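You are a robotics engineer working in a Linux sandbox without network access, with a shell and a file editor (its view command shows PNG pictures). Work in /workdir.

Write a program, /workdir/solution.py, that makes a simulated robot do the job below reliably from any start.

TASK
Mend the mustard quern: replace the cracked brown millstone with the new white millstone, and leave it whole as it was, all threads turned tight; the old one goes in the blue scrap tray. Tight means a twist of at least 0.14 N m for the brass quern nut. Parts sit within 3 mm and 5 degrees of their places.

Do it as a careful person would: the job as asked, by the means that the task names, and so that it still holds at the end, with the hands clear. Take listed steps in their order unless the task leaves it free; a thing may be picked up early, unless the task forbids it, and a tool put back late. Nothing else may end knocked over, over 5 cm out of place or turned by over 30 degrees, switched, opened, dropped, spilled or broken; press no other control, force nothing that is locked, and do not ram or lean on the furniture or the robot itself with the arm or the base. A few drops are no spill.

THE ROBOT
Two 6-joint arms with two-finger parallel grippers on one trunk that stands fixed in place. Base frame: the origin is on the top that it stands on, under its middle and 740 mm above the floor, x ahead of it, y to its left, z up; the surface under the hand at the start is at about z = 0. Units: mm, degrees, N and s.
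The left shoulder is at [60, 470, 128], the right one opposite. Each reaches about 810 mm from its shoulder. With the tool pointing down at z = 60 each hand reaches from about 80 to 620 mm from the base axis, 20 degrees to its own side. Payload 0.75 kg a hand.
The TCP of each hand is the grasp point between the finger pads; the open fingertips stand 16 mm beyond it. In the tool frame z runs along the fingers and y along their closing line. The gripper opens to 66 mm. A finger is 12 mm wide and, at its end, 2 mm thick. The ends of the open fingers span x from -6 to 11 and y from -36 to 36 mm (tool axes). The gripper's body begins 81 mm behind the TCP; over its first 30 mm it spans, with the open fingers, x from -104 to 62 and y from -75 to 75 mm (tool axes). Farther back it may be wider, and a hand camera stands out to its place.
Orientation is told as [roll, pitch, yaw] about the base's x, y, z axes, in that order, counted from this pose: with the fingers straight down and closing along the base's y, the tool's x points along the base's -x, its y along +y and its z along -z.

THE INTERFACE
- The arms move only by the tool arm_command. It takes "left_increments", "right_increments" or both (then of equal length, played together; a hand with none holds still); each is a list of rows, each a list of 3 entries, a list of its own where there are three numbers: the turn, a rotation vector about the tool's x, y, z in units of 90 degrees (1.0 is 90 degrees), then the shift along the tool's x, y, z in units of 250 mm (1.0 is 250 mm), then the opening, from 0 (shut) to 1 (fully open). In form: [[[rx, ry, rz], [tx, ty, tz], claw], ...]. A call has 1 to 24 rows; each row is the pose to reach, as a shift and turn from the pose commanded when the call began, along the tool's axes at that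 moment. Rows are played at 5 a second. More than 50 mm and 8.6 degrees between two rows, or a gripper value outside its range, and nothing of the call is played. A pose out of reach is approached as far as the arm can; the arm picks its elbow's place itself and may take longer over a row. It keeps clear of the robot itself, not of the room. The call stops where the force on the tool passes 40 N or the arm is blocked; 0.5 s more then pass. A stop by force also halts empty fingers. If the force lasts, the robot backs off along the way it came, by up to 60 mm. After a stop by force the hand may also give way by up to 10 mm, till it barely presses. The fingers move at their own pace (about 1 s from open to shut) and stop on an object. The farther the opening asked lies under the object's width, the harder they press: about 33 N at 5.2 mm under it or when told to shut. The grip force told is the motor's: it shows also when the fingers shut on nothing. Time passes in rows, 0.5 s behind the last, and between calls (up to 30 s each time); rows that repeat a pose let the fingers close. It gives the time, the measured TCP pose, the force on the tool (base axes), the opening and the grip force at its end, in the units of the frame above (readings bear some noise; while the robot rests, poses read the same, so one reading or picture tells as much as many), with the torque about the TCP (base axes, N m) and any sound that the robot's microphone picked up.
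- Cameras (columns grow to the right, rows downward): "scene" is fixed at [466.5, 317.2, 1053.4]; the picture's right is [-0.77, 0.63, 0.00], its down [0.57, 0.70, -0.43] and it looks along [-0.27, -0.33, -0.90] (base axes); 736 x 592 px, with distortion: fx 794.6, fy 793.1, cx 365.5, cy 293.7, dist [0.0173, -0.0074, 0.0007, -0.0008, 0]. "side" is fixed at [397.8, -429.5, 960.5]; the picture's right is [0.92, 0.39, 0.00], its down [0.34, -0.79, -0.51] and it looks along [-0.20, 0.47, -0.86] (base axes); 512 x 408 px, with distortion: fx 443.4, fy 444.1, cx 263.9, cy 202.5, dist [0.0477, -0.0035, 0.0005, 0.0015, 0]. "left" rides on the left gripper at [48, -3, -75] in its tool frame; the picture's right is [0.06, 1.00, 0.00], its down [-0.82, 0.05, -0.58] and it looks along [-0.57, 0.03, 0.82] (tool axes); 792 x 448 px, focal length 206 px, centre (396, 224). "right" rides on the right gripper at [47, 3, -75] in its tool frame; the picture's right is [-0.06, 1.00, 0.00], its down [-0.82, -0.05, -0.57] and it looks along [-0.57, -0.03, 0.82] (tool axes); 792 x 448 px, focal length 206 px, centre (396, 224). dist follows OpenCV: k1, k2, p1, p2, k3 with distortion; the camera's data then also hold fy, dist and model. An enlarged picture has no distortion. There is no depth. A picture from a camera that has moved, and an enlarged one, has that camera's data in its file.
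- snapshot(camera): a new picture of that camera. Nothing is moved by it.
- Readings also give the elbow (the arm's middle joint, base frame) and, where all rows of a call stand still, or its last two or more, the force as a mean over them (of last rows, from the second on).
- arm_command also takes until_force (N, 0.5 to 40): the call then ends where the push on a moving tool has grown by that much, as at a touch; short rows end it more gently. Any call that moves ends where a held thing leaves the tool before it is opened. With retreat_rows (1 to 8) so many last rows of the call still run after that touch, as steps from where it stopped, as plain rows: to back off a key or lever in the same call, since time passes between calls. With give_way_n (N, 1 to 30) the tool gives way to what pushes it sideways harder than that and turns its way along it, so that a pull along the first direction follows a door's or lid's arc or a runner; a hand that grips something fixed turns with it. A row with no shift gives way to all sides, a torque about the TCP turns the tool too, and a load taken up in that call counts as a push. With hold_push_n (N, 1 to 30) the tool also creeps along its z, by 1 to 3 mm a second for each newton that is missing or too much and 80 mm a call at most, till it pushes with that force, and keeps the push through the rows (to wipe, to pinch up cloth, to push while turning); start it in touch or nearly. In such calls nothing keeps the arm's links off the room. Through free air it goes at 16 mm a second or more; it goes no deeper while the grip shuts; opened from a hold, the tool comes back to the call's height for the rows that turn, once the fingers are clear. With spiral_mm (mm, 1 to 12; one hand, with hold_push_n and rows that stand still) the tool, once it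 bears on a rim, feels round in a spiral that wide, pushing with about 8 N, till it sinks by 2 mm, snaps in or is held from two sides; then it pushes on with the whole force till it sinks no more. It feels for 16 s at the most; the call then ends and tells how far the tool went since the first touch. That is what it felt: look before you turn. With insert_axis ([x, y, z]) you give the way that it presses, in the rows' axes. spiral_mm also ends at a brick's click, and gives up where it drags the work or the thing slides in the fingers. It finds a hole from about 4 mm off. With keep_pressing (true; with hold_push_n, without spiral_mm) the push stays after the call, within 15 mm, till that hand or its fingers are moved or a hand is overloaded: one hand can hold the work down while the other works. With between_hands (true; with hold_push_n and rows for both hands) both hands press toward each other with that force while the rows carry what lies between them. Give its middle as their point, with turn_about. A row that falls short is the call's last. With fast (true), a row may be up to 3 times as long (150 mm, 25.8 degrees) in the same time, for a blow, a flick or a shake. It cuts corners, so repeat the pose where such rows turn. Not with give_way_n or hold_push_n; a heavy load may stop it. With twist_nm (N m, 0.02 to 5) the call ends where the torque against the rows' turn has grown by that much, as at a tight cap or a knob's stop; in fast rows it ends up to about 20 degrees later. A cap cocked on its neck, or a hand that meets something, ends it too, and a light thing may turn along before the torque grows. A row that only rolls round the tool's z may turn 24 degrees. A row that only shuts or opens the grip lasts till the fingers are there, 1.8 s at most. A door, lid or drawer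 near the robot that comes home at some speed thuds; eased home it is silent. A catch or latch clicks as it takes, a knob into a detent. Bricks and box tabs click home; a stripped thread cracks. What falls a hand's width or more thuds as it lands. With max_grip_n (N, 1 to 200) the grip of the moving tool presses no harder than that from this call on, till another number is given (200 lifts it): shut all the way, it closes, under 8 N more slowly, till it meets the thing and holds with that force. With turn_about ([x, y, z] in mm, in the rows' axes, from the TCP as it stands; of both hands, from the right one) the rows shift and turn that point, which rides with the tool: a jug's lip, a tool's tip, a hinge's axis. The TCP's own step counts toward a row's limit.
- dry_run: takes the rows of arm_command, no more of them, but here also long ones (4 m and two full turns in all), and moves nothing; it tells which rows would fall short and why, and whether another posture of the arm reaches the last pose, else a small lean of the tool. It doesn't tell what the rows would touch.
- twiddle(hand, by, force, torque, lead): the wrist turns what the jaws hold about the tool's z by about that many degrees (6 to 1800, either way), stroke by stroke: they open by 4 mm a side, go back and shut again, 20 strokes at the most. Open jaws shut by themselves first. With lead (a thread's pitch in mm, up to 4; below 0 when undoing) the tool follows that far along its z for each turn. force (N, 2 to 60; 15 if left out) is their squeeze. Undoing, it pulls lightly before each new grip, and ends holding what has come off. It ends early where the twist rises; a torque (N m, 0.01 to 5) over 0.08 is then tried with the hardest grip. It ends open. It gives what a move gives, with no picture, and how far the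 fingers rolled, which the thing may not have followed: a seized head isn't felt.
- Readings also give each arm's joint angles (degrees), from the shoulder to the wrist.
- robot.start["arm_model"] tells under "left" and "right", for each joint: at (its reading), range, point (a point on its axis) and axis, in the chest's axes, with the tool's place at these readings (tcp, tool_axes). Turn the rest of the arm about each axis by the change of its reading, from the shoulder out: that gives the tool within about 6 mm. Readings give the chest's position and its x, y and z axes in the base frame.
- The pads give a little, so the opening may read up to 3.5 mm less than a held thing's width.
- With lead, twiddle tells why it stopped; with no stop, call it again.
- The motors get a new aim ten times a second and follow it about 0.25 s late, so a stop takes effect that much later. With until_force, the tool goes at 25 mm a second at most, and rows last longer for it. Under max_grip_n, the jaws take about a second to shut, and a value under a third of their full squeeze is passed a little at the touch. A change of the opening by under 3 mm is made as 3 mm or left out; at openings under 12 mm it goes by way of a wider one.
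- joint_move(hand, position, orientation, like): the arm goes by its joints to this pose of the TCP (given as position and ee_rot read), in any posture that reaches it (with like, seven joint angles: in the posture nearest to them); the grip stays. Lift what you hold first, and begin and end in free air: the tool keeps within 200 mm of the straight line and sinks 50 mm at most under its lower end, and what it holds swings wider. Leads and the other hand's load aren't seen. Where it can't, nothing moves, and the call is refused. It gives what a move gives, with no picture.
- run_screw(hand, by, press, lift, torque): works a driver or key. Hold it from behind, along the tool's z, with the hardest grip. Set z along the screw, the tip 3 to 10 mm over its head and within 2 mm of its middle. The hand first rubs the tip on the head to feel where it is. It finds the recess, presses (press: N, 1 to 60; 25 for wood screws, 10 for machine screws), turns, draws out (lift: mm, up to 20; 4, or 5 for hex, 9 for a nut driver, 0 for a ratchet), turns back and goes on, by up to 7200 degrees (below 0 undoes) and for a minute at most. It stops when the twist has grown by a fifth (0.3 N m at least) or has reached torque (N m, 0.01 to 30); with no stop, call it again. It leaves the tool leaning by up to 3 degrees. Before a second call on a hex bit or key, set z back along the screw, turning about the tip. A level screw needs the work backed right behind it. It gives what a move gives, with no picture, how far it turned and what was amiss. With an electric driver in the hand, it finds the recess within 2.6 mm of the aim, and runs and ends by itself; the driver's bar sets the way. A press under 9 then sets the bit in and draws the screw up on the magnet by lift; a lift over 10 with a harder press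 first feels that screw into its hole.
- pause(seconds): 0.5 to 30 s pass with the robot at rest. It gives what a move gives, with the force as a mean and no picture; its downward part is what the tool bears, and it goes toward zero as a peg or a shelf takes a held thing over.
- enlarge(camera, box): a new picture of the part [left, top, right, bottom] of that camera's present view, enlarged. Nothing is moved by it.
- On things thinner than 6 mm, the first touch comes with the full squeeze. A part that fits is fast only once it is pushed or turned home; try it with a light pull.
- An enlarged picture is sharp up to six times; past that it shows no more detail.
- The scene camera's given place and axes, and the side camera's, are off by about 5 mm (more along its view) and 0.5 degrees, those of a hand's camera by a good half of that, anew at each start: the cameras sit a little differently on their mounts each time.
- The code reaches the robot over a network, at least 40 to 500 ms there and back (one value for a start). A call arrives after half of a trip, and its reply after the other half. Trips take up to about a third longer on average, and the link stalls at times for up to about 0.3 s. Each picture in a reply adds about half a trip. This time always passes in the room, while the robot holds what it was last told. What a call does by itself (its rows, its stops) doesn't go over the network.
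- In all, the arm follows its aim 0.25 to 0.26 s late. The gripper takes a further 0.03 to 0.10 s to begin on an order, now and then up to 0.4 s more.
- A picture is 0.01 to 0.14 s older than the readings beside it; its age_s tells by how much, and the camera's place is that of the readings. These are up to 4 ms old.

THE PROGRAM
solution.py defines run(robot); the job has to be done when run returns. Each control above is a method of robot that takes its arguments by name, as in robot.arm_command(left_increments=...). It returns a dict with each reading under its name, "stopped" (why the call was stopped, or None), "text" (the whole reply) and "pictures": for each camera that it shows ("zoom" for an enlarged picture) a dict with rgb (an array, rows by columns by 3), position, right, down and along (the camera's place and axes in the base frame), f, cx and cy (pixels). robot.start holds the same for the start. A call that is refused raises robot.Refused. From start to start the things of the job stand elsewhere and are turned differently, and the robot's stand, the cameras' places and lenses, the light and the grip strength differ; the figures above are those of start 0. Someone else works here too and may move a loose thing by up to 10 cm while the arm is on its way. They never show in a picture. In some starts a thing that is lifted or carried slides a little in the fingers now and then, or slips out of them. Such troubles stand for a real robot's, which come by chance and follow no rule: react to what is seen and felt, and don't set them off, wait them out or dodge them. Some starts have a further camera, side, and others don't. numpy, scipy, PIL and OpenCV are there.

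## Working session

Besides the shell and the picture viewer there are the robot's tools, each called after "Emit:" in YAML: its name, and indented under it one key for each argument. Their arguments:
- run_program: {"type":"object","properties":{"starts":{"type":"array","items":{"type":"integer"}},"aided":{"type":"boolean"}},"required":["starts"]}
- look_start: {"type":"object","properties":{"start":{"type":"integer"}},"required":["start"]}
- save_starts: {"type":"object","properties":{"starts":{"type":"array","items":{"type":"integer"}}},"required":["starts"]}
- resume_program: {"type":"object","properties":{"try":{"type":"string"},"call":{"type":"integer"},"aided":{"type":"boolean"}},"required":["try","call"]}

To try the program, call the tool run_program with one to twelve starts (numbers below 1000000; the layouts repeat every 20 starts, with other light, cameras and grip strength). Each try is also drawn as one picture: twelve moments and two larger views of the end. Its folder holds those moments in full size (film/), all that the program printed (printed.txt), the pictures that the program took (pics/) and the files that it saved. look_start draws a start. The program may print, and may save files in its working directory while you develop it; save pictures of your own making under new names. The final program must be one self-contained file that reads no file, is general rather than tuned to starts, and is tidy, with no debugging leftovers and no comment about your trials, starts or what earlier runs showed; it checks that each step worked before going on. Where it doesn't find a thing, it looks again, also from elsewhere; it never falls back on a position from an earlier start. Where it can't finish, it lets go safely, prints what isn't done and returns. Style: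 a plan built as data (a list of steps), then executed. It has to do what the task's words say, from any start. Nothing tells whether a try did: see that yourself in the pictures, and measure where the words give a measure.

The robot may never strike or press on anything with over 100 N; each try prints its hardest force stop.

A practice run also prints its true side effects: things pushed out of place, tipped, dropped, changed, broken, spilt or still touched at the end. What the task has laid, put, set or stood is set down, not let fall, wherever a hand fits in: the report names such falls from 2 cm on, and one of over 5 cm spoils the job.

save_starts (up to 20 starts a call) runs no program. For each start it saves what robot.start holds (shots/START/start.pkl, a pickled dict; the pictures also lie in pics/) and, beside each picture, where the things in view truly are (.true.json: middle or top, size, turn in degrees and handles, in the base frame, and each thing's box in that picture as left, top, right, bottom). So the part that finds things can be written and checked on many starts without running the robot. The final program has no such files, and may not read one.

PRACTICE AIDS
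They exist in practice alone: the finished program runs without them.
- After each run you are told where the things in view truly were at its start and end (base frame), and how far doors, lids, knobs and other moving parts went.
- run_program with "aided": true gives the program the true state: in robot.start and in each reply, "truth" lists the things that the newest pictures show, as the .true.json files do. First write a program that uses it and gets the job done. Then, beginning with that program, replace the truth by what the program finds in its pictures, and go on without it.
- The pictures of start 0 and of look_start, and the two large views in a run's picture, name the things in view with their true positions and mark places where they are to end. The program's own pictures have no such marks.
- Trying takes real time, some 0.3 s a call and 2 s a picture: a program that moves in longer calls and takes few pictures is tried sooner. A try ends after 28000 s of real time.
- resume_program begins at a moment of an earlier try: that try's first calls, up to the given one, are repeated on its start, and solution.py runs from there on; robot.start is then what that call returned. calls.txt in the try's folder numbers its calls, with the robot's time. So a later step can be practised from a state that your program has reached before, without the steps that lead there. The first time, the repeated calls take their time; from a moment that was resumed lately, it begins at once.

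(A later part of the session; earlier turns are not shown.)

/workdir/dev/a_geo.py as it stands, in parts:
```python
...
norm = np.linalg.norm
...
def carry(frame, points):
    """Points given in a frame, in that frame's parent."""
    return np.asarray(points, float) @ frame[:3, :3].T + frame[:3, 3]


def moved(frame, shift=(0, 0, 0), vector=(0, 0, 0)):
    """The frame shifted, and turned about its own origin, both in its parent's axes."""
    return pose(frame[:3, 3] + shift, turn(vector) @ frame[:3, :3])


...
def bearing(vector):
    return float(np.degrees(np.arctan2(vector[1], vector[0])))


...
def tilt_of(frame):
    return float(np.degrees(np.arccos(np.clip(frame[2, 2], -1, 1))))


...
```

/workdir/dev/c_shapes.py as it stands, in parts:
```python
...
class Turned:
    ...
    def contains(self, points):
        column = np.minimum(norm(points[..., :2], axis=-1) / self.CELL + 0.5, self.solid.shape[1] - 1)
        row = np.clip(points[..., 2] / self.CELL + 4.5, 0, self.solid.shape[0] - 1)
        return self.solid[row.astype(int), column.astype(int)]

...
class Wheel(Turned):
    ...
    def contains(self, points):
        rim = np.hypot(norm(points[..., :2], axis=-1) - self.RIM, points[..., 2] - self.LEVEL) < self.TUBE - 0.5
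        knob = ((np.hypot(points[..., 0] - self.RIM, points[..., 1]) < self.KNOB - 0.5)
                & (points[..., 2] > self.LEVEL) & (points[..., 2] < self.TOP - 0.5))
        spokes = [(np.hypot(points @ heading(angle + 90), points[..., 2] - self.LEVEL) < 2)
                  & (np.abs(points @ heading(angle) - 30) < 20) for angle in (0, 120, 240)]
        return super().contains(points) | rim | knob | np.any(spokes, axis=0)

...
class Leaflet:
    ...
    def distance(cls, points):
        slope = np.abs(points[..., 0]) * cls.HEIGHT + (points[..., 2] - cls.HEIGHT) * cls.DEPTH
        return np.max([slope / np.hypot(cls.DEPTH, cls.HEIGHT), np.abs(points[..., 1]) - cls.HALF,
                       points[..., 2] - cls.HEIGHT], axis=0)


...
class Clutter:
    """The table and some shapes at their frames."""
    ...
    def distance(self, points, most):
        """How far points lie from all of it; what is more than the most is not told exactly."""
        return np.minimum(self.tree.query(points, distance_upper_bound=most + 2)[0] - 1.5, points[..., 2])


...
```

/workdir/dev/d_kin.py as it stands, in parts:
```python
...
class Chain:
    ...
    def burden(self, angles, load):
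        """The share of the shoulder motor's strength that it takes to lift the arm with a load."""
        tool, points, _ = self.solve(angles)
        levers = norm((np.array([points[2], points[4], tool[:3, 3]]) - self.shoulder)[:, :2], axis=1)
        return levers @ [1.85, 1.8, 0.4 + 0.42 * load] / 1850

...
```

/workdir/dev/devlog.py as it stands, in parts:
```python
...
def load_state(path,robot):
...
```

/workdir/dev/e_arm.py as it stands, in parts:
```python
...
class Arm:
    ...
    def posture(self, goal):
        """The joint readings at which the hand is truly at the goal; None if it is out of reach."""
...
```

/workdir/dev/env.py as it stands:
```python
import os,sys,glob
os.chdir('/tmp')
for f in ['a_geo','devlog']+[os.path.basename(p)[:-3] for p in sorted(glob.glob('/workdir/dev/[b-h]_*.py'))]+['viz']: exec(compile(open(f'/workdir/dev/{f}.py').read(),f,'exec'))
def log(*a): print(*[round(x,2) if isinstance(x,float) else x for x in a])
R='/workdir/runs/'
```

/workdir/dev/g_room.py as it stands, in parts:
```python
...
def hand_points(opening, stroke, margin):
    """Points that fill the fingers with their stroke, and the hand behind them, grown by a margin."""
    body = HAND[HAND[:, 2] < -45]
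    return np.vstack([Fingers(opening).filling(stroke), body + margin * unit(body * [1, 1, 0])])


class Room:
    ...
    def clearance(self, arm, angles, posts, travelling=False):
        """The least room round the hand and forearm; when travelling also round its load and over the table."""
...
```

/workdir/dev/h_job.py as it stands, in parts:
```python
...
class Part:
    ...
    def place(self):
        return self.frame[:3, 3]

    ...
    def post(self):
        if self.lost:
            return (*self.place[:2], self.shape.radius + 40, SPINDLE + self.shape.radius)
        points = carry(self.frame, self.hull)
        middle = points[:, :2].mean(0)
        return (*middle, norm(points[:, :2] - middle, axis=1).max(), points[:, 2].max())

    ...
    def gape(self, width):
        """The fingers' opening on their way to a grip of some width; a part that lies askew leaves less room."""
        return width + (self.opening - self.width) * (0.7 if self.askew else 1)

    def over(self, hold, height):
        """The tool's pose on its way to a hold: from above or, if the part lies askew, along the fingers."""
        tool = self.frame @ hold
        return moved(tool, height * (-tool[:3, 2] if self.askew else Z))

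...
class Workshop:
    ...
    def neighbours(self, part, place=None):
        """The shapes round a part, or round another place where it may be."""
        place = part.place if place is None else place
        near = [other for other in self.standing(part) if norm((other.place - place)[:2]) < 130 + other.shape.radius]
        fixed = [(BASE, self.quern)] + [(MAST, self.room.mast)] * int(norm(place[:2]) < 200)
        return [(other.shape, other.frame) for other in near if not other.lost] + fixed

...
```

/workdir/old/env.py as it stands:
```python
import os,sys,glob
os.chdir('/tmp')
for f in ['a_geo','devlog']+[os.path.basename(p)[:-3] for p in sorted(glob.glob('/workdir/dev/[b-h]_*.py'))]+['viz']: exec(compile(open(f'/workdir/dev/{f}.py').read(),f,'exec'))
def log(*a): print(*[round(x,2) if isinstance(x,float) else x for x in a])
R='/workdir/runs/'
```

```bash
cd /workdir; grep -E "TROUBLE|pinch|lies|trace|fallen|STATE|view|look F" runs/071_start431/log.txt | cut -c1-90 | awk '{ if ($1=="view") printf "v%s ", $2; else print }' | head -24; cat > /tmp/t4.py <<'EOF'
exec(open('/workdir/dev/env.py').read())
import re
f=sorted(glob.glob(R+'071_start431/state_c*.pkl'),key=lambda p:int(re.findall(r'c(\d+)\.pkl',p)[0]))[0]
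shop,_=load_state(f,None); nut=shop.parts['nut']; nut.lost=False; part=nut; self=shop
print(f,nut.frame[:3,2:].round(2).T)
clutter=Clutter(shop.neighbours(nut))
posts=[post for post in self.posts() if norm(part.place[:2]-post[:2])>post[2]+part.shape.radius+30]
for hold,width in part.pinches:
    tool,back=part.over(hold,0),part.over(hold,50)
    if tilt_of(tool)<120 or part.shape.contains(carry(hold,hand_points(width+6,0,3))).any(): continue
    hand=hand_points(part.gape(width),4,5)
    room=min(clutter.distance(carry(fr,hand),4).min() for fr in (tool,moved(tool,12*Z),back,moved(back,25*Z)))
    if room>-2.5:
        r=[]
        for arm in shop.arms:
            for fr in (tool,back,moved(back,25*Z)):
                a=arm.posture(fr); r.append('-' if a is None else '%d/%d/%.2f'%(shop.room.clearance(arm,a,posts),a[5],arm.chain.burden(a,.1)))
        print(width,'lean %d toward %d room %.1f'%(180-tilt_of(tool),bearing(-tool[:3,2]),room),*r)
EOF
python3 /tmp/t4.py
```

```text
v1   trace [ 66. -28.  15.]
v2 v3 v4 v5 v6     fallen? [ 63. -23.  13.] t90 merit 7.5 share 0.89
    fallen? [ 62. -23.  13.] t91 merit 7.1 share 0.87
    fallen? [ 63. -23.  13.] t90 merit 7.0 share 0.84
    fallen? [188. -91.  29.] t78 merit 4.6 share 0.82
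  lies brass nut [ 56.89 -26.61  12.67] 89.78 mounted False askew True
!!! TROUBLE no hand can get at the brass nut 
== STATE c273 call 273
v7   trace [ 62. -24.  15.]
v8 v9 v10 v11 v12 v13 v14 v15     fallen? [ 318. -103.   79.] t78 merit 2.7 share 0.71
    fallen? [193. -92.  31.] t81 merit 1.9 share 0.63
    fallen? [274. -90. 127.] t18 merit 1.6 share 0.61
    fallen? [193. -88.  38.] t92 merit 0.8 share 0.58
v16 v17 v18 v19 v20 v21     fallen? [ 252. -130.  129.] t78 merit 1.7 share 0.63
    fallen? [ 284. -130.  148.] t91 merit 1.0 share 0.60
    fallen? [ 298. -131.  103.] t50 merit -0.0 share 0.55
    fallen? [ 252. -129.  131.] t88 merit -0.1 share 0.55
v22   trace [222. -12.  15.]
v23 v24 v25 v26 v27 v28     fallen? [255. -59. 101.] t62 merit 1.3 share 0.61
    fallen? [ 307. -116.   81.] t90 merit 1.2 share 0.64
    fallen? [263. -66.  86.] t64 merit 0.7 share 0.60
    fallen? [274. -62.  87.] t64 merit 0.4 share 0.57
v29   trace [ 66. -16.  15.]
v30   trace [ 62. -24.  15.]
/workdir/runs/071_start431/state_c273.pkl [[  0.81   0.59   0.  ]
 [ 56.89 -26.61  12.67]]
26 lean 50 toward -167 room -2.0 -31/-160/0.93 -30/-156/0.96 -30/-154/0.96 -31/91/0.76 -30/89/0.75 -30/86/0.74
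26 lean 50 toward -167 room -1.4 -33/-160/0.93 -31/-156/0.96 -31/-154/0.96 -33/91/0.76 -31/89/0.75 -31/86/0.74
26 lean 38 toward 179 room -1.4 -33/-162/0.86 -33/-160/0.86 -33/-158/0.85 -33/77/0.79 -33/76/0.79 -33/74/0.78
26 lean 38 toward 179 room -1.4 -33/-162/0.86 -33/-160/0.86 -33/-158/0.86 -33/77/0.79 -33/76/0.79 -33/74/0.78
26 lean 29 toward 157 room -1.8 -32/-160/0.78 -30/-159/0.75 -30/-157/0.75 -42/67/0.83 -30/65/0.84 -30/64/0.84
26 lean 29 toward 157 room -1.4 -31/-160/0.78 -30/-159/0.75 -30/-157/0.75 -42/67/0.83 -30/65/0.84 -30/64/0.84
26 lean 29 toward 157 room -1.4 -30/-160/0.77 -31/-159/0.75 -31/-157/0.74 -41/67/0.83 -31/65/0.84 -31/64/0.84
26 lean 25 toward 126 room -1.4 -28/-154/0.70 -28/-153/0.66 -28/-150/0.64 -59/60/0.87 -70/58/0.90 -70/58/0.90
26 lean 25 toward 126 room -1.2 -28/-154/0.70 -28/-153/0.65 -28/-150/0.64 -59/60/0.88 -71/58/0.90 -70/57/0.90
26 lean 25 toward 126 room -1.4 -28/-154/0.70 -28/-153/0.65 -28/-150/0.64 -58/60/0.88 -71/58/0.90 -71/57/0.90
26 lean 29 toward 94 room -1.8 -30/-134/0.65 -21/-132/0.58 -21/-131/0.57 -30/56/0.92 -29/56/0.96 -
26 lean 29 toward 94 room -1.3 -29/-134/0.65 -21/-132/0.58 -21/-131/0.56 -30/56/0.92 -29/56/0.97 -
26 lean 29 toward 94 room -1.2 -29/-134/0.65 -20/-132/0.57 -20/-131/0.56 -30/56/0.92 -30/56/0.97 -
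26 lean 38 toward 73 room -1.2 - 15/-68/0.54 15/-78/0.53 -8/56/0.97 - -
26 lean 38 toward 73 room -1.2 - 16/-69/0.54 16/-78/0.52 -7/56/0.97 - -
26 lean 46 toward -154 room -1.4 -30/-144/0.96 -31/-138/1.00 - -30/105/0.70 -31/102/0.67 -31/99/0.66
26 lean 46 toward -154 room -1.4 -30/-144/0.96 - - -30/105/0.70 -30/102/0.67 -30/99/0.66
26 lean 46 toward -154 room -1.4 -31/-144/0.97 - - -31/105/0.70 -29/102/0.67 -29/99/0.66
26 lean 31 toward -161 room -1.4 -34/-146/0.90 -30/-144/0.91 -30/-142/0.91 -33/85/0.72 -30/83/0.69 -30/81/0.68
26 lean 31 toward -161 room -1.3 -33/-146/0.90 -31/-144/0.92 -31/-142/0.91 -33/85/0.72 -31/83/0.69 -31/81/0.68
26 lean 31 toward -161 room -1.4 -32/-146/0.90 -32/-144/0.92 -32/-142/0.91 -32/85/0.71 -32/83/0.69 -32/81/0.68
26 lean 18 toward -178 room -1.4 -59/-143/0.83 -46/-142/0.82 -46/-141/0.81 -59/68/0.75 -47/67/0.74 -47/66/0.73
26 lean 18 toward -178 room -1.4 -58/-143/0.83 -46/-142/0.82 -46/-141/0.81 -58/68/0.75 -47/67/0.74 -47/66/0.73
26 lean 18 toward -178 room -1.3 -58/-143/0.83 -46/-142/0.82 -45/-141/0.81 -58/68/0.75 -46/67/0.74 -46/66/0.73
26 lean 10 toward 127 room -1.4 -43/-134/0.76 -43/-134/0.73 -43/-133/0.72 -42/57/0.80 -45/56/0.80 -44/56/0.79
26 lean 10 toward 127 room -1.4 -43/-134/0.76 -43/-134/0.73 -43/-133/0.72 -42/57/0.80 -45/56/0.80 -44/56/0.79
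26 lean 10 toward 127 room -1.2 -43/-134/0.76 -43/-134/0.73 -43/-133/0.72 -42/57/0.80 -45/56/0.80 -45/56/0.79
26 lean 18 toward 71 room -1.4 -20/-116/0.71 -19/-116/0.66 -19/-117/0.65 -20/50/0.85 -19/50/0.87 -19/50/0.87
26 lean 18 toward 71 room -1.2 -20/-116/0.71 -18/-116/0.66 -18/-117/0.65 -20/50/0.85 -18/50/0.87 -18/50/0.87
26 lean 18 toward 71 room -1.3 -20/-116/0.70 -18/-116/0.66 -18/-117/0.65 -20/50/0.85 -18/50/0.87 -18/50/0.87
26 lean 31 toward 53 room -1.2 -5/-83/0.68 15/-86/0.62 15/-90/0.61 -5/47/0.91 15/49/0.94 15/50/0.94
26 lean 31 toward 53 room -1.3 -4/-83/0.68 16/-86/0.62 16/-90/0.61 -4/47/0.91 16/49/0.95 16/50/0.94
26 lean 31 toward 53 room -1.2 -4/-83/0.67 16/-86/0.62 16/-90/0.61 -4/47/0.91 16/49/0.95 16/50/0.95
26 lean 45 toward -139 room -1.4 - - - -29/123/0.64 -23/119/0.59 -23/114/0.58
26 lean 45 toward -139 room -1.4 - - - -30/123/0.64 -23/119/0.59 -23/114/0.58
26 lean 45 toward -139 room -1.4 - - - -31/123/0.64 -22/119/0.59 -22/114/0.57
26 lean 30 toward -136 room -1.3 -67/-133/0.95 -50/-130/0.99 - -33/95/0.64 -25/92/0.60 -25/88/0.58
26 lean 30 toward -136 room -1.4 -66/-133/0.95 -50/-129/0.99 - -33/94/0.64 -25/92/0.59 -25/88/0.58
26 lean 30 toward -136 room -1.4 -66/-133/0.95 -50/-129/0.99 - -32/94/0.64 -26/91/0.59 -26/88/0.58
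26 lean 15 toward -128 room -1.3 -50/-131/0.89 -54/-130/0.90 -54/-130/0.90 -31/67/0.67 -27/66/0.63 -27/65/0.62
26 lean 15 toward -128 room -1.2 -50/-131/0.89 -55/-130/0.90 -54/-130/0.90 -31/67/0.67 -27/66/0.63 -27/65/0.62
26 lean 15 toward -128 room -1.3 -50/-131/0.89 -55/-130/0.90 -55/-130/0.90 -32/67/0.67 -27/66/0.63 -27/65/0.62
26 lean 4 toward -56 room -1.2 -24/-124/0.83 -23/-124/0.82 -23/-125/0.82 -24/49/0.72 -23/49/0.70 -23/49/0.69
26 lean 4 toward -56 room -1.3 -24/-124/0.83 -23/-124/0.82 -23/-125/0.82 -24/49/0.72 -23/49/0.70 -23/49/0.69
26 lean 4 toward -56 room -1.3 -24/-124/0.83 -23/-124/0.82 -23/-125/0.82 -24/49/0.72 -23/49/0.70 -23/49/0.69
26 lean 15 toward 20 room -1.1 -6/-112/0.78 7/-112/0.76 7/-114/0.75 -6/39/0.78 7/40/0.78 7/41/0.78
26 lean 15 toward 20 room -1.1 -5/-112/0.78 7/-112/0.76 7/-114/0.75 -5/39/0.78 7/40/0.78 7/41/0.78
26 lean 15 toward 20 room -1.2 -5/-112/0.78 8/-112/0.76 8/-114/0.75 -5/39/0.78 8/40/0.78 8/41/0.78
26 lean 30 toward 28 room -1.2 2/-93/0.75 26/-94/0.71 26/-97/0.70 2/34/0.85 26/36/0.87 26/37/0.87
26 lean 30 toward 28 room -1.3 3/-93/0.74 27/-94/0.71 27/-97/0.70 3/35/0.85 27/36/0.87 27/38/0.87
26 lean 30 toward 28 room -1.2 4/-93/0.74 28/-94/0.71 28/-97/0.70 4/35/0.85 28/36/0.87 28/38/0.87
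26 lean 48 toward -125 room -1.6 - - - -30/151/0.59 -9/145/0.52 -9/137/0.50
26 lean 48 toward -125 room -1.4 - - - -31/150/0.59 -7/144/0.52 -7/137/0.50
26 lean 48 toward -125 room -1.4 - - - -32/150/0.58 -6/144/0.52 -6/137/0.50
26 lean 35 toward -114 room -1.3 - - - -31/113/0.58 -16/105/0.51 -16/98/0.49
26 lean 35 toward -114 room -1.3 - - - -32/113/0.58 -15/105/0.51 -15/98/0.49
26 lean 35 toward -114 room -1.2 - - - -32/113/0.58 -14/105/0.50 -14/98/0.49
26 lean 24 toward -93 room -1.2 -32/-124/0.96 - - -32/57/0.61 -17/56/0.54 -17/56/0.53
26 lean 24 toward -93 room -1.4 -31/-124/0.96 - - -31/57/0.60 -16/56/0.54 -16/56/0.53
26 lean 24 toward -93 room -1.4 -31/-124/0.96 - - -31/57/0.60 -16/56/0.54 -16/56/0.52
26 lean 19 toward -54 room -1.3 -21/-120/0.91 -11/-121/0.93 -11/-122/0.93 -21/32/0.66 -11/33/0.61 -11/35/0.60
26 lean 19 toward -54 room -1.2 -21/-120/0.91 -11/-121/0.93 -11/-122/0.93 -21/32/0.66 -11/33/0.61 -11/35/0.60
26 lean 19 toward -54 room -1.3 -21/-120/0.91 -10/-121/0.93 -10/-122/0.93 -21/32/0.66 -10/33/0.61 -10/35/0.60
26 lean 24 toward -15 room -1.2 -6/-112/0.86 10/-114/0.86 10/-115/0.86 -6/22/0.73 10/24/0.71 10/26/0.70
26 lean 24 toward -15 room -1.1 -5/-113/0.86 11/-114/0.86 11/-115/0.86 -5/23/0.73 11/24/0.71 11/26/0.70
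26 lean 24 toward -15 room -1.2 -4/-113/0.86 12/-114/0.86 12/-115/0.86 -4/23/0.73 12/24/0.71 12/26/0.70
26 lean 34 toward 6 room -1.2 4/-100/0.82 8/-102/0.81 8/-104/0.80 4/19/0.81 8/21/0.81 8/23/0.81
26 lean 34 toward 6 room -1.1 5/-100/0.82 7/-102/0.81 7/-104/0.80 5/19/0.81 7/21/0.81 7/23/0.81
26 lean 34 toward 6 room -1.1 6/-101/0.82 6/-102/0.81 6/-104/0.80 6/19/0.81 6/21/0.81 6/23/0.81
26 lean 44 toward -99 room -1.9 - - - -15/-169/0.53 - -
26 lean 37 toward -79 room -2.3 - - - - 11/12/0.47 15/22/0.46
26 lean 37 toward -79 room -1.2 - - - - 11/12/0.47 16/23/0.45
26 lean 34 toward -54 room -1.0 -6/-121/0.98 - - -6/0/0.61 -8/3/0.55 2/8/0.54
26 lean 34 toward -54 room -1.2 -5/-122/0.98 - - -5/0/0.61 -7/4/0.55 1/8/0.54
26 lean 36 toward -28 room -2.3 5/-116/0.93 -4/-120/0.96 5/-122/0.96 5/0/0.69 -4/2/0.66 5/5/0.65
26 lean 36 toward -28 room -1.1 6/-117/0.93 -5/-120/0.96 5/-122/0.96 6/0/0.69 -5/2/0.66 5/5/0.65
26 lean 44 toward -8 room -1.9 -19/-108/0.88 -15/-111/0.90 -15/-113/0.90 -18/1/0.77 -15/3/0.77 -15/5/0.76
26 lean 42 toward 103 room -2.3 -32/-27/0.61 0/-14/0.53 0/0/0.51 - - -
26 lean 40 toward 126 room -1.3 -27/-8/0.67 -23/-5/0.61 -23/0/0.60 -56/-120/0.94 - -
26 lean 43 toward 148 room -2.3 -30/-3/0.75 -30/-1/0.72 -30/1/0.71 -30/-116/0.90 -30/-119/0.94 -30/-121/0.93
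26 lean 50 toward 59 room -2.0 -14/161/0.63 18/155/0.55 18/147/0.53 - - -
26 lean 50 toward 59 room -1.2 -13/161/0.62 19/155/0.55 19/146/0.53 - - -
26 lean 38 toward 73 room -1.2 - -28/107/0.54 -28/98/0.53 -30/-122/0.96 - -
26 lean 38 toward 73 room -1.2 - -27/107/0.54 -27/98/0.53 -31/-122/0.96 - -
26 lean 29 toward 94 room -1.8 -29/44/0.66 -32/45/0.59 -32/47/0.57 -34/-122/0.91 -32/-123/0.96 -
26 lean 29 toward 94 room -1.4 -29/44/0.65 -32/45/0.58 -32/47/0.57 -35/-122/0.92 -32/-123/0.96 -
26 lean 29 toward 94 room -1.4 -30/44/0.65 -31/45/0.58 -31/47/0.57 -35/-122/0.92 -33/-123/0.96 -
26 lean 25 toward 126 room -1.3 -29/24/0.71 -28/26/0.66 -28/28/0.65 -64/-119/0.87 -66/-120/0.89 -65/-121/0.89
26 lean 25 toward 126 room -1.3 -29/24/0.71 -27/26/0.66 -27/28/0.65 -63/-119/0.87 -66/-120/0.90 -65/-121/0.89
26 lean 25 toward 126 room -1.3 -28/24/0.71 -27/26/0.66 -27/28/0.65 -63/-119/0.87 -66/-120/0.90 -66/-121/0.89
26 lean 29 toward 157 room -1.8 -31/19/0.79 -31/20/0.76 -31/22/0.76 -37/-111/0.82 -31/-113/0.84 -31/-114/0.83
26 lean 29 toward 157 room -1.4 -32/19/0.78 -31/20/0.76 -31/22/0.76 -37/-111/0.82 -31/-113/0.84 -31/-114/0.83
26 lean 29 toward 157 room -1.4 -32/19/0.78 -31/20/0.76 -31/22/0.75 -36/-112/0.82 -31/-113/0.84 -31/-115/0.83
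26 lean 38 toward 179 room -1.4 -33/17/0.87 -31/19/0.87 -31/21/0.87 -33/-101/0.78 -31/-102/0.79 -31/-105/0.78
26 lean 38 toward 179 room -1.4 -33/18/0.87 -32/19/0.87 -32/21/0.87 -33/-101/0.78 -32/-102/0.79 -32/-105/0.78
26 lean 45 toward 46 room -1.3 -16/128/0.68 16/125/0.62 16/119/0.60 -16/-131/0.95 - -
26 lean 45 toward 46 room -1.2 -15/128/0.67 18/124/0.62 18/119/0.60 -15/-131/0.95 - -
26 lean 45 toward 46 room -1.3 -14/128/0.67 19/124/0.61 19/119/0.60 -14/-131/0.95 - -
26 lean 31 toward 53 room -1.3 -28/94/0.68 -31/92/0.62 -31/88/0.61 -28/-132/0.90 -31/-130/0.94 -31/-129/0.94
26 lean 31 toward 53 room -1.1 -29/94/0.68 -30/92/0.62 -30/88/0.61 -29/-132/0.90 -30/-130/0.94 -30/-129/0.94
26 lean 31 toward 53 room -1.2 -29/94/0.68 -30/92/0.62 -30/88/0.61 -29/-132/0.90 -30/-130/0.94 -30/-129/0.94
26 lean 18 toward 71 room -1.2 -31/62/0.71 -29/62/0.67 -29/61/0.66 -31/-129/0.84 -29/-129/0.86 -29/-128/0.86
26 lean 18 toward 71 room -1.3 -31/62/0.71 -30/62/0.66 -30/61/0.66 -31/-129/0.84 -30/-129/0.86 -30/-128/0.86
26 lean 18 toward 71 room -1.2 -31/62/0.71 -30/62/0.66 -30/61/0.65 -31/-129/0.85 -30/-129/0.86 -30/-128/0.86
26 lean 10 toward 127 room -1.4 -49/44/0.77 -49/45/0.74 -49/45/0.73 -48/-122/0.79 -48/-122/0.79 -48/-123/0.79
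26 lean 10 toward 127 room -1.3 -49/44/0.77 -49/45/0.74 -49/45/0.73 -48/-122/0.79 -48/-122/0.79 -48/-123/0.79
26 lean 10 toward 127 room -1.4 -49/44/0.77 -49/45/0.74 -49/45/0.73 -48/-122/0.79 -48/-122/0.79 -48/-123/0.79
26 lean 18 toward -178 room -1.3 -56/36/0.83 -46/37/0.83 -46/38/0.82 -53/-110/0.74 -41/-111/0.73 -41/-112/0.72
26 lean 18 toward -178 room -1.4 -56/36/0.83 -45/37/0.83 -45/38/0.82 -53/-110/0.74 -41/-111/0.73 -41/-112/0.72
26 lean 18 toward -178 room -1.4 -55/36/0.83 -45/37/0.83 -45/38/0.82 -52/-110/0.74 -40/-111/0.73 -40/-112/0.72
26 lean 31 toward -161 room -1.4 -32/33/0.91 -29/35/0.92 -29/37/0.92 -32/-93/0.71 -29/-95/0.69 -29/-97/0.68
26 lean 31 toward -161 room -1.4 -33/33/0.91 -29/35/0.92 -29/37/0.92 -33/-93/0.71 -29/-95/0.69 -29/-97/0.68
26 lean 31 toward -161 room -1.4 -33/33/0.91 -30/35/0.93 -30/37/0.92 -33/-93/0.71 -30/-95/0.69 -30/-97/0.68
26 lean 44 toward 31 room -1.2 -2/108/0.73 24/105/0.70 24/102/0.68 -2/-145/0.91 24/-142/0.95 24/-140/0.94
26 lean 44 toward 31 room -1.2 -2/107/0.73 25/105/0.69 25/102/0.68 -2/-145/0.91 25/-141/0.95 25/-139/0.95
26 lean 44 toward 31 room -1.2 -1/107/0.73 27/105/0.69 27/102/0.68 -1/-145/0.91 27/-141/0.95 27/-139/0.95
26 lean 30 toward 28 room -1.2 -7/85/0.75 -4/84/0.72 -4/81/0.71 -7/-144/0.84 -4/-143/0.86 -4/-141/0.86
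26 lean 30 toward 28 room -1.3 -7/85/0.75 -4/84/0.72 -4/81/0.71 -7/-144/0.84 -4/-143/0.86 -4/-141/0.86
26 lean 30 toward 28 room -1.0 -7/85/0.75 -4/84/0.71 -4/81/0.71 -7/-144/0.84 -4/-143/0.86 -4/-141/0.86
26 lean 15 toward 20 room -1.2 -10/66/0.79 -5/66/0.76 -5/65/0.76 -10/-140/0.78 -5/-139/0.77 -5/-138/0.77
26 lean 15 toward 20 room -1.1 -10/66/0.79 -5/66/0.76 -5/65/0.76 -10/-140/0.78 -5/-139/0.77 -5/-138/0.77
26 lean 15 toward 20 room -1.3 -10/66/0.78 -5/66/0.76 -5/64/0.76 -10/-140/0.78 -5/-139/0.77 -5/-138/0.77
26 lean 4 toward -56 room -1.3 -23/54/0.84 -22/54/0.83 -22/54/0.83 -23/-130/0.71 -22/-130/0.69 -22/-129/0.68
26 lean 4 toward -56 room -1.3 -23/54/0.84 -22/54/0.83 -22/54/0.83 -23/-130/0.71 -22/-130/0.69 -22/-129/0.68
26 lean 4 toward -56 room -1.3 -23/54/0.84 -22/54/0.83 -22/54/0.83 -23/-130/0.71 -22/-130/0.69 -22/-129/0.68
26 lean 15 toward -128 room -1.4 -51/48/0.90 -60/48/0.91 -59/49/0.91 -31/-111/0.67 -26/-112/0.63 -26/-113/0.62
26 lean 15 toward -128 room -1.3 -51/48/0.90 -60/48/0.91 -60/49/0.91 -31/-111/0.67 -26/-112/0.62 -26/-113/0.62
26 lean 15 toward -128 room -1.3 -51/48/0.90 -60/48/0.91 -60/49/0.91 -31/-111/0.66 -26/-112/0.62 -26/-113/0.61
26 lean 30 toward -136 room -1.4 -63/46/0.96 -50/50/0.99 - -32/-83/0.64 -25/-86/0.59 -25/-90/0.58
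26 lean 30 toward -136 room -1.4 -62/46/0.96 -50/50/1.00 - -33/-83/0.64 -25/-86/0.59 -25/-90/0.58
26 lean 30 toward -136 room -1.4 -61/46/0.96 - - -33/-83/0.64 -24/-86/0.59 -24/-90/0.58
26 lean 47 toward 17 room -1.5 2/93/0.79 9/91/0.78 9/88/0.77 2/-160/0.87 9/-157/0.90 9/-155/0.90
26 lean 47 toward 17 room -1.1 3/93/0.79 8/91/0.78 8/88/0.77 3/-160/0.87 8/-157/0.90 8/-155/0.90
26 lean 47 toward 17 room -1.0 4/93/0.79 7/91/0.77 7/88/0.77 4/-160/0.87 7/-157/0.90 7/-155/0.90
26 lean 34 toward 6 room -1.2 3/78/0.82 8/76/0.81 8/74/0.81 3/-160/0.80 8/-158/0.80 8/-156/0.80
26 lean 34 toward 6 room -1.1 4/78/0.82 7/76/0.81 7/74/0.81 4/-160/0.80 7/-158/0.80 7/-156/0.80
26 lean 34 toward 6 room -1.1 5/78/0.82 6/76/0.81 6/74/0.81 5/-160/0.80 6/-158/0.80 6/-156/0.80
26 lean 24 toward -15 room -1.1 -2/66/0.86 14/65/0.87 14/63/0.86 -2/-156/0.72 14/-155/0.70 14/-153/0.69
26 lean 24 toward -15 room -1.0 -1/66/0.86 15/64/0.87 15/63/0.86 -1/-156/0.72 15/-155/0.70 15/-153/0.69
26 lean 24 toward -15 room -1.2 -1/66/0.86 15/64/0.87 15/63/0.86 -1/-156/0.72 15/-155/0.70 15/-153/0.69
26 lean 19 toward -54 room -1.4 -21/58/0.91 -9/57/0.93 -9/56/0.93 -21/-147/0.65 -9/-145/0.60 -9/-144/0.59
26 lean 19 toward -54 room -1.2 -20/58/0.91 -9/57/0.93 -9/56/0.93 -20/-147/0.65 -9/-145/0.60 -9/-144/0.59
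26 lean 19 toward -54 room -1.1 -20/58/0.91 -8/57/0.94 -8/56/0.94 -20/-147/0.65 -8/-145/0.60 -8/-144/0.59
26 lean 24 toward -93 room -1.3 -31/55/0.96 - - -31/-121/0.60 -16/-121/0.54 -16/-122/0.52
26 lean 24 toward -93 room -1.2 -32/55/0.97 - - -32/-121/0.60 -15/-121/0.53 -15/-122/0.52
26 lean 24 toward -93 room -1.3 -32/55/0.97 - - -32/-121/0.60 -15/-121/0.53 -15/-122/0.52
26 lean 35 toward -114 room -1.3 - - - -29/-63/0.58 -17/-71/0.51 -17/-79/0.49
26 lean 35 toward -114 room -1.4 - - - -29/-63/0.58 -16/-72/0.50 -16/-79/0.49
26 lean 35 toward -114 room -1.3 - - - -30/-64/0.58 -15/-72/0.50 -15/-79/0.49
26 lean 44 toward -8 room -1.9 -18/70/0.89 -15/67/0.91 -15/65/0.90 - - -
26 lean 36 toward -28 room -2.3 5/62/0.94 6/58/0.97 6/56/0.97 - - -
26 lean 36 toward -28 room -1.1 6/62/0.94 5/58/0.97 5/56/0.97 - - -
26 lean 34 toward -54 room -1.0 -4/57/0.99 - - - - 21/-170/0.53
26 lean 34 toward -54 room -1.2 -3/57/0.99 - - - - 22/-170/0.53
26 lean 37 toward -79 room -2.3 - - - - 14/-166/0.47 14/-156/0.45
26 lean 37 toward -79 room -1.1 - - - - 15/-166/0.47 15/-155/0.45
26 lean 44 toward -99 room -1.9 - - - -15/11/0.53 - 13/-41/0.42
26 lean 43 toward 148 room -2.3 - - - -30/63/0.90 -32/59/0.94 -32/57/0.94
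26 lean 40 toward 126 room -1.4 -27/170/0.66 - - -57/59/0.95 - -
26 lean 42 toward 103 room -2.3 - 2/164/0.52 - - - -
12 lean 49 toward -54 room 1.0 - - - 6/-127/0.59 3/-122/0.52 3/-115/0.51
12 lean 49 toward -54 room 3.5 - - - 9/-127/0.58 2/-121/0.52 2/-114/0.50
12 lean 34 toward -54 room -0.3 -27/147/0.98 - - -27/-89/0.61 -5/-84/0.55 -5/-79/0.53
12 lean 34 toward -54 room 1.9 -27/147/0.99 - - -27/-88/0.60 -3/-84/0.54 -3/-79/0.53
12 lean 19 toward -54 room -0.5 -27/148/0.91 -27/147/0.93 -27/146/0.93 -27/-56/0.65 -27/-55/0.61 -27/-53/0.60
12 lean 19 toward -54 room -0.5 -27/148/0.91 -27/147/0.93 -27/146/0.93 -27/-56/0.65 -27/-55/0.60 -27/-53/0.59
12 lean 4 toward -56 room -1.1 -26/144/0.83 -27/144/0.82 -27/144/0.82 -26/-40/0.72 -27/-40/0.70 -27/-39/0.69
12 lean 4 toward -56 room -1.0 -26/144/0.83 -27/144/0.82 -27/144/0.82 -26/-40/0.72 -27/-40/0.69 -27/-39/0.69
12 lean 10 toward 127 room -1.2 -46/134/0.76 -45/135/0.73 -45/135/0.72 -45/-32/0.80 -49/-32/0.80 -49/-33/0.80
12 lean 10 toward 127 room -1.2 -46/134/0.75 -45/135/0.72 -45/135/0.72 -45/-32/0.80 -50/-32/0.80 -49/-33/0.80
12 lean 25 toward 126 room -1.4 -27/114/0.70 -31/116/0.65 -31/118/0.64 -58/-29/0.88 -70/-30/0.91 -70/-31/0.90
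12 lean 25 toward 126 room -1.4 -27/114/0.70 -30/116/0.65 -30/118/0.64 -59/-29/0.88 -70/-30/0.91 -70/-31/0.91
12 lean 40 toward 126 room -1.4 -27/80/0.66 -29/83/0.61 -29/89/0.59 -53/-30/0.95 - -
12 lean 40 toward 126 room -1.4 -29/80/0.66 -27/84/0.60 -27/89/0.59 -51/-30/0.96 - -
12 lean 55 toward 126 room -1.4 -31/-130/0.66 -26/-127/0.60 -26/-121/0.58 - - -
12 lean 55 toward 126 room -1.3 -28/-130/0.65 -23/-127/0.59 -23/-121/0.58 - - -
12 lean 40 toward 126 room -1.4 -29/-98/0.67 -28/-94/0.61 -28/-88/0.60 -57/149/0.94 - -
12 lean 40 toward 126 room -1.4 -30/-97/0.66 -28/-94/0.60 -28/-88/0.59 -55/149/0.95 - -
12 lean 25 toward 126 room -1.3 -27/-64/0.71 -30/-62/0.66 -30/-60/0.65 -62/150/0.87 -68/149/0.90 -67/148/0.89
12 lean 25 toward 126 room -1.3 -27/-64/0.70 -29/-62/0.65 -29/-60/0.64 -61/150/0.87 -69/148/0.90 -68/147/0.90
12 lean 10 toward 127 room -1.2 -46/-44/0.76 -47/-44/0.73 -47/-43/0.73 -44/147/0.79 -45/146/0.79 -45/146/0.78
12 lean 10 toward 127 room -1.3 -46/-44/0.76 -47/-44/0.73 -47/-43/0.73 -45/147/0.79 -45/146/0.79 -45/146/0.79
12 lean 4 toward -56 room -1.2 -15/-34/0.84 -13/-34/0.83 -13/-35/0.83 -8/139/0.71 -9/139/0.69 -9/139/0.68
12 lean 4 toward -56 room -1.0 -15/-34/0.84 -13/-34/0.83 -13/-35/0.83 -9/139/0.71 -9/139/0.68 -9/139/0.68
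12 lean 19 toward -54 room -0.7 -4/-31/0.92 7/-32/0.94 7/-32/0.94 -4/122/0.65 7/123/0.60 7/125/0.59
12 lean 19 toward -54 room -0.4 -3/-31/0.92 8/-32/0.94 8/-33/0.94 -3/122/0.64 8/123/0.60 8/125/0.59
12 lean 34 toward -54 room -0.3 -4/-32/0.99 - - -4/88/0.60 20/93/0.54 24/98/0.53
12 lean 34 toward -54 room 1.9 -1/-33/0.99 - - -1/89/0.60 19/93/0.54 25/98/0.52
```

```bash
cd /workdir; ls; cat build.sh; wc -l dev/*.py solution.py; cat dev/resume.txt | tail -3; ls runs | tail -20
```

```text
__pycache__
build.sh
dev
ev.py
lg.sh
margins.py
mont.py
mv.py
old
pics
rl.sh
runs
shots
slips.py
solution.py
start0
stats.py
sv.py
#!/bin/sh
# build.sh tail.py : dev build (with logging); build.sh final : the tidy program
cd /workdir
if [ "$1" = final ]; then cat dev/a_geo.py $(ls dev/[b-h]_*.py) dev/z_plan.py | grep -v '# DEV$' | sed 's/  # FINAL$//' > solution.py
else cat dev/a_geo.py dev/devlog.py $(ls dev/[b-h]_*.py) "$@" | grep -v '# FINAL$' > solution.py; fi
python3 -m py_compile solution.py
   152 dev/a_geo.py
   140 dev/b_table.py
    29 dev/base0.py
   323 dev/c_shapes.py
   124 dev/d_kin.py
    89 dev/devlog.py
    17 dev/e1.py
    29 dev/e2.py
   230 dev/e_arm.py
     5 dev/edit.py
     5 dev/env.py
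   261 dev/f_find.py
   119 dev/g_room.py
   879 dev/h_job.py
    37 dev/viz.py
    13 dev/x10.py
    42 dev/x11.py
     5 dev/x12.py
    11 dev/x3.py
    33 dev/x4.py
    35 dev/x5.py
    32 dev/x6.py
    47 dev/x7.py
    16 dev/x8.py
    24 dev/x9.py
    53 dev/z_plan.py
  2369 solution.py
  5119 total
/workdir/runs/065_start413/state_8.pkl
/workdir/runs/069_start432/state_c129.pkl
/workdir/runs/069_start431/state_c258.pkl
068_start422
068_start423
068_start424
068_start425
068_start426
068_start427
069_start428
069_start429
069_start430
069_start431
069_start432
069_start433
069_start434
069_start435
069_start436
069_start437
069_start438
069_start439
070_start432
071_start431
```

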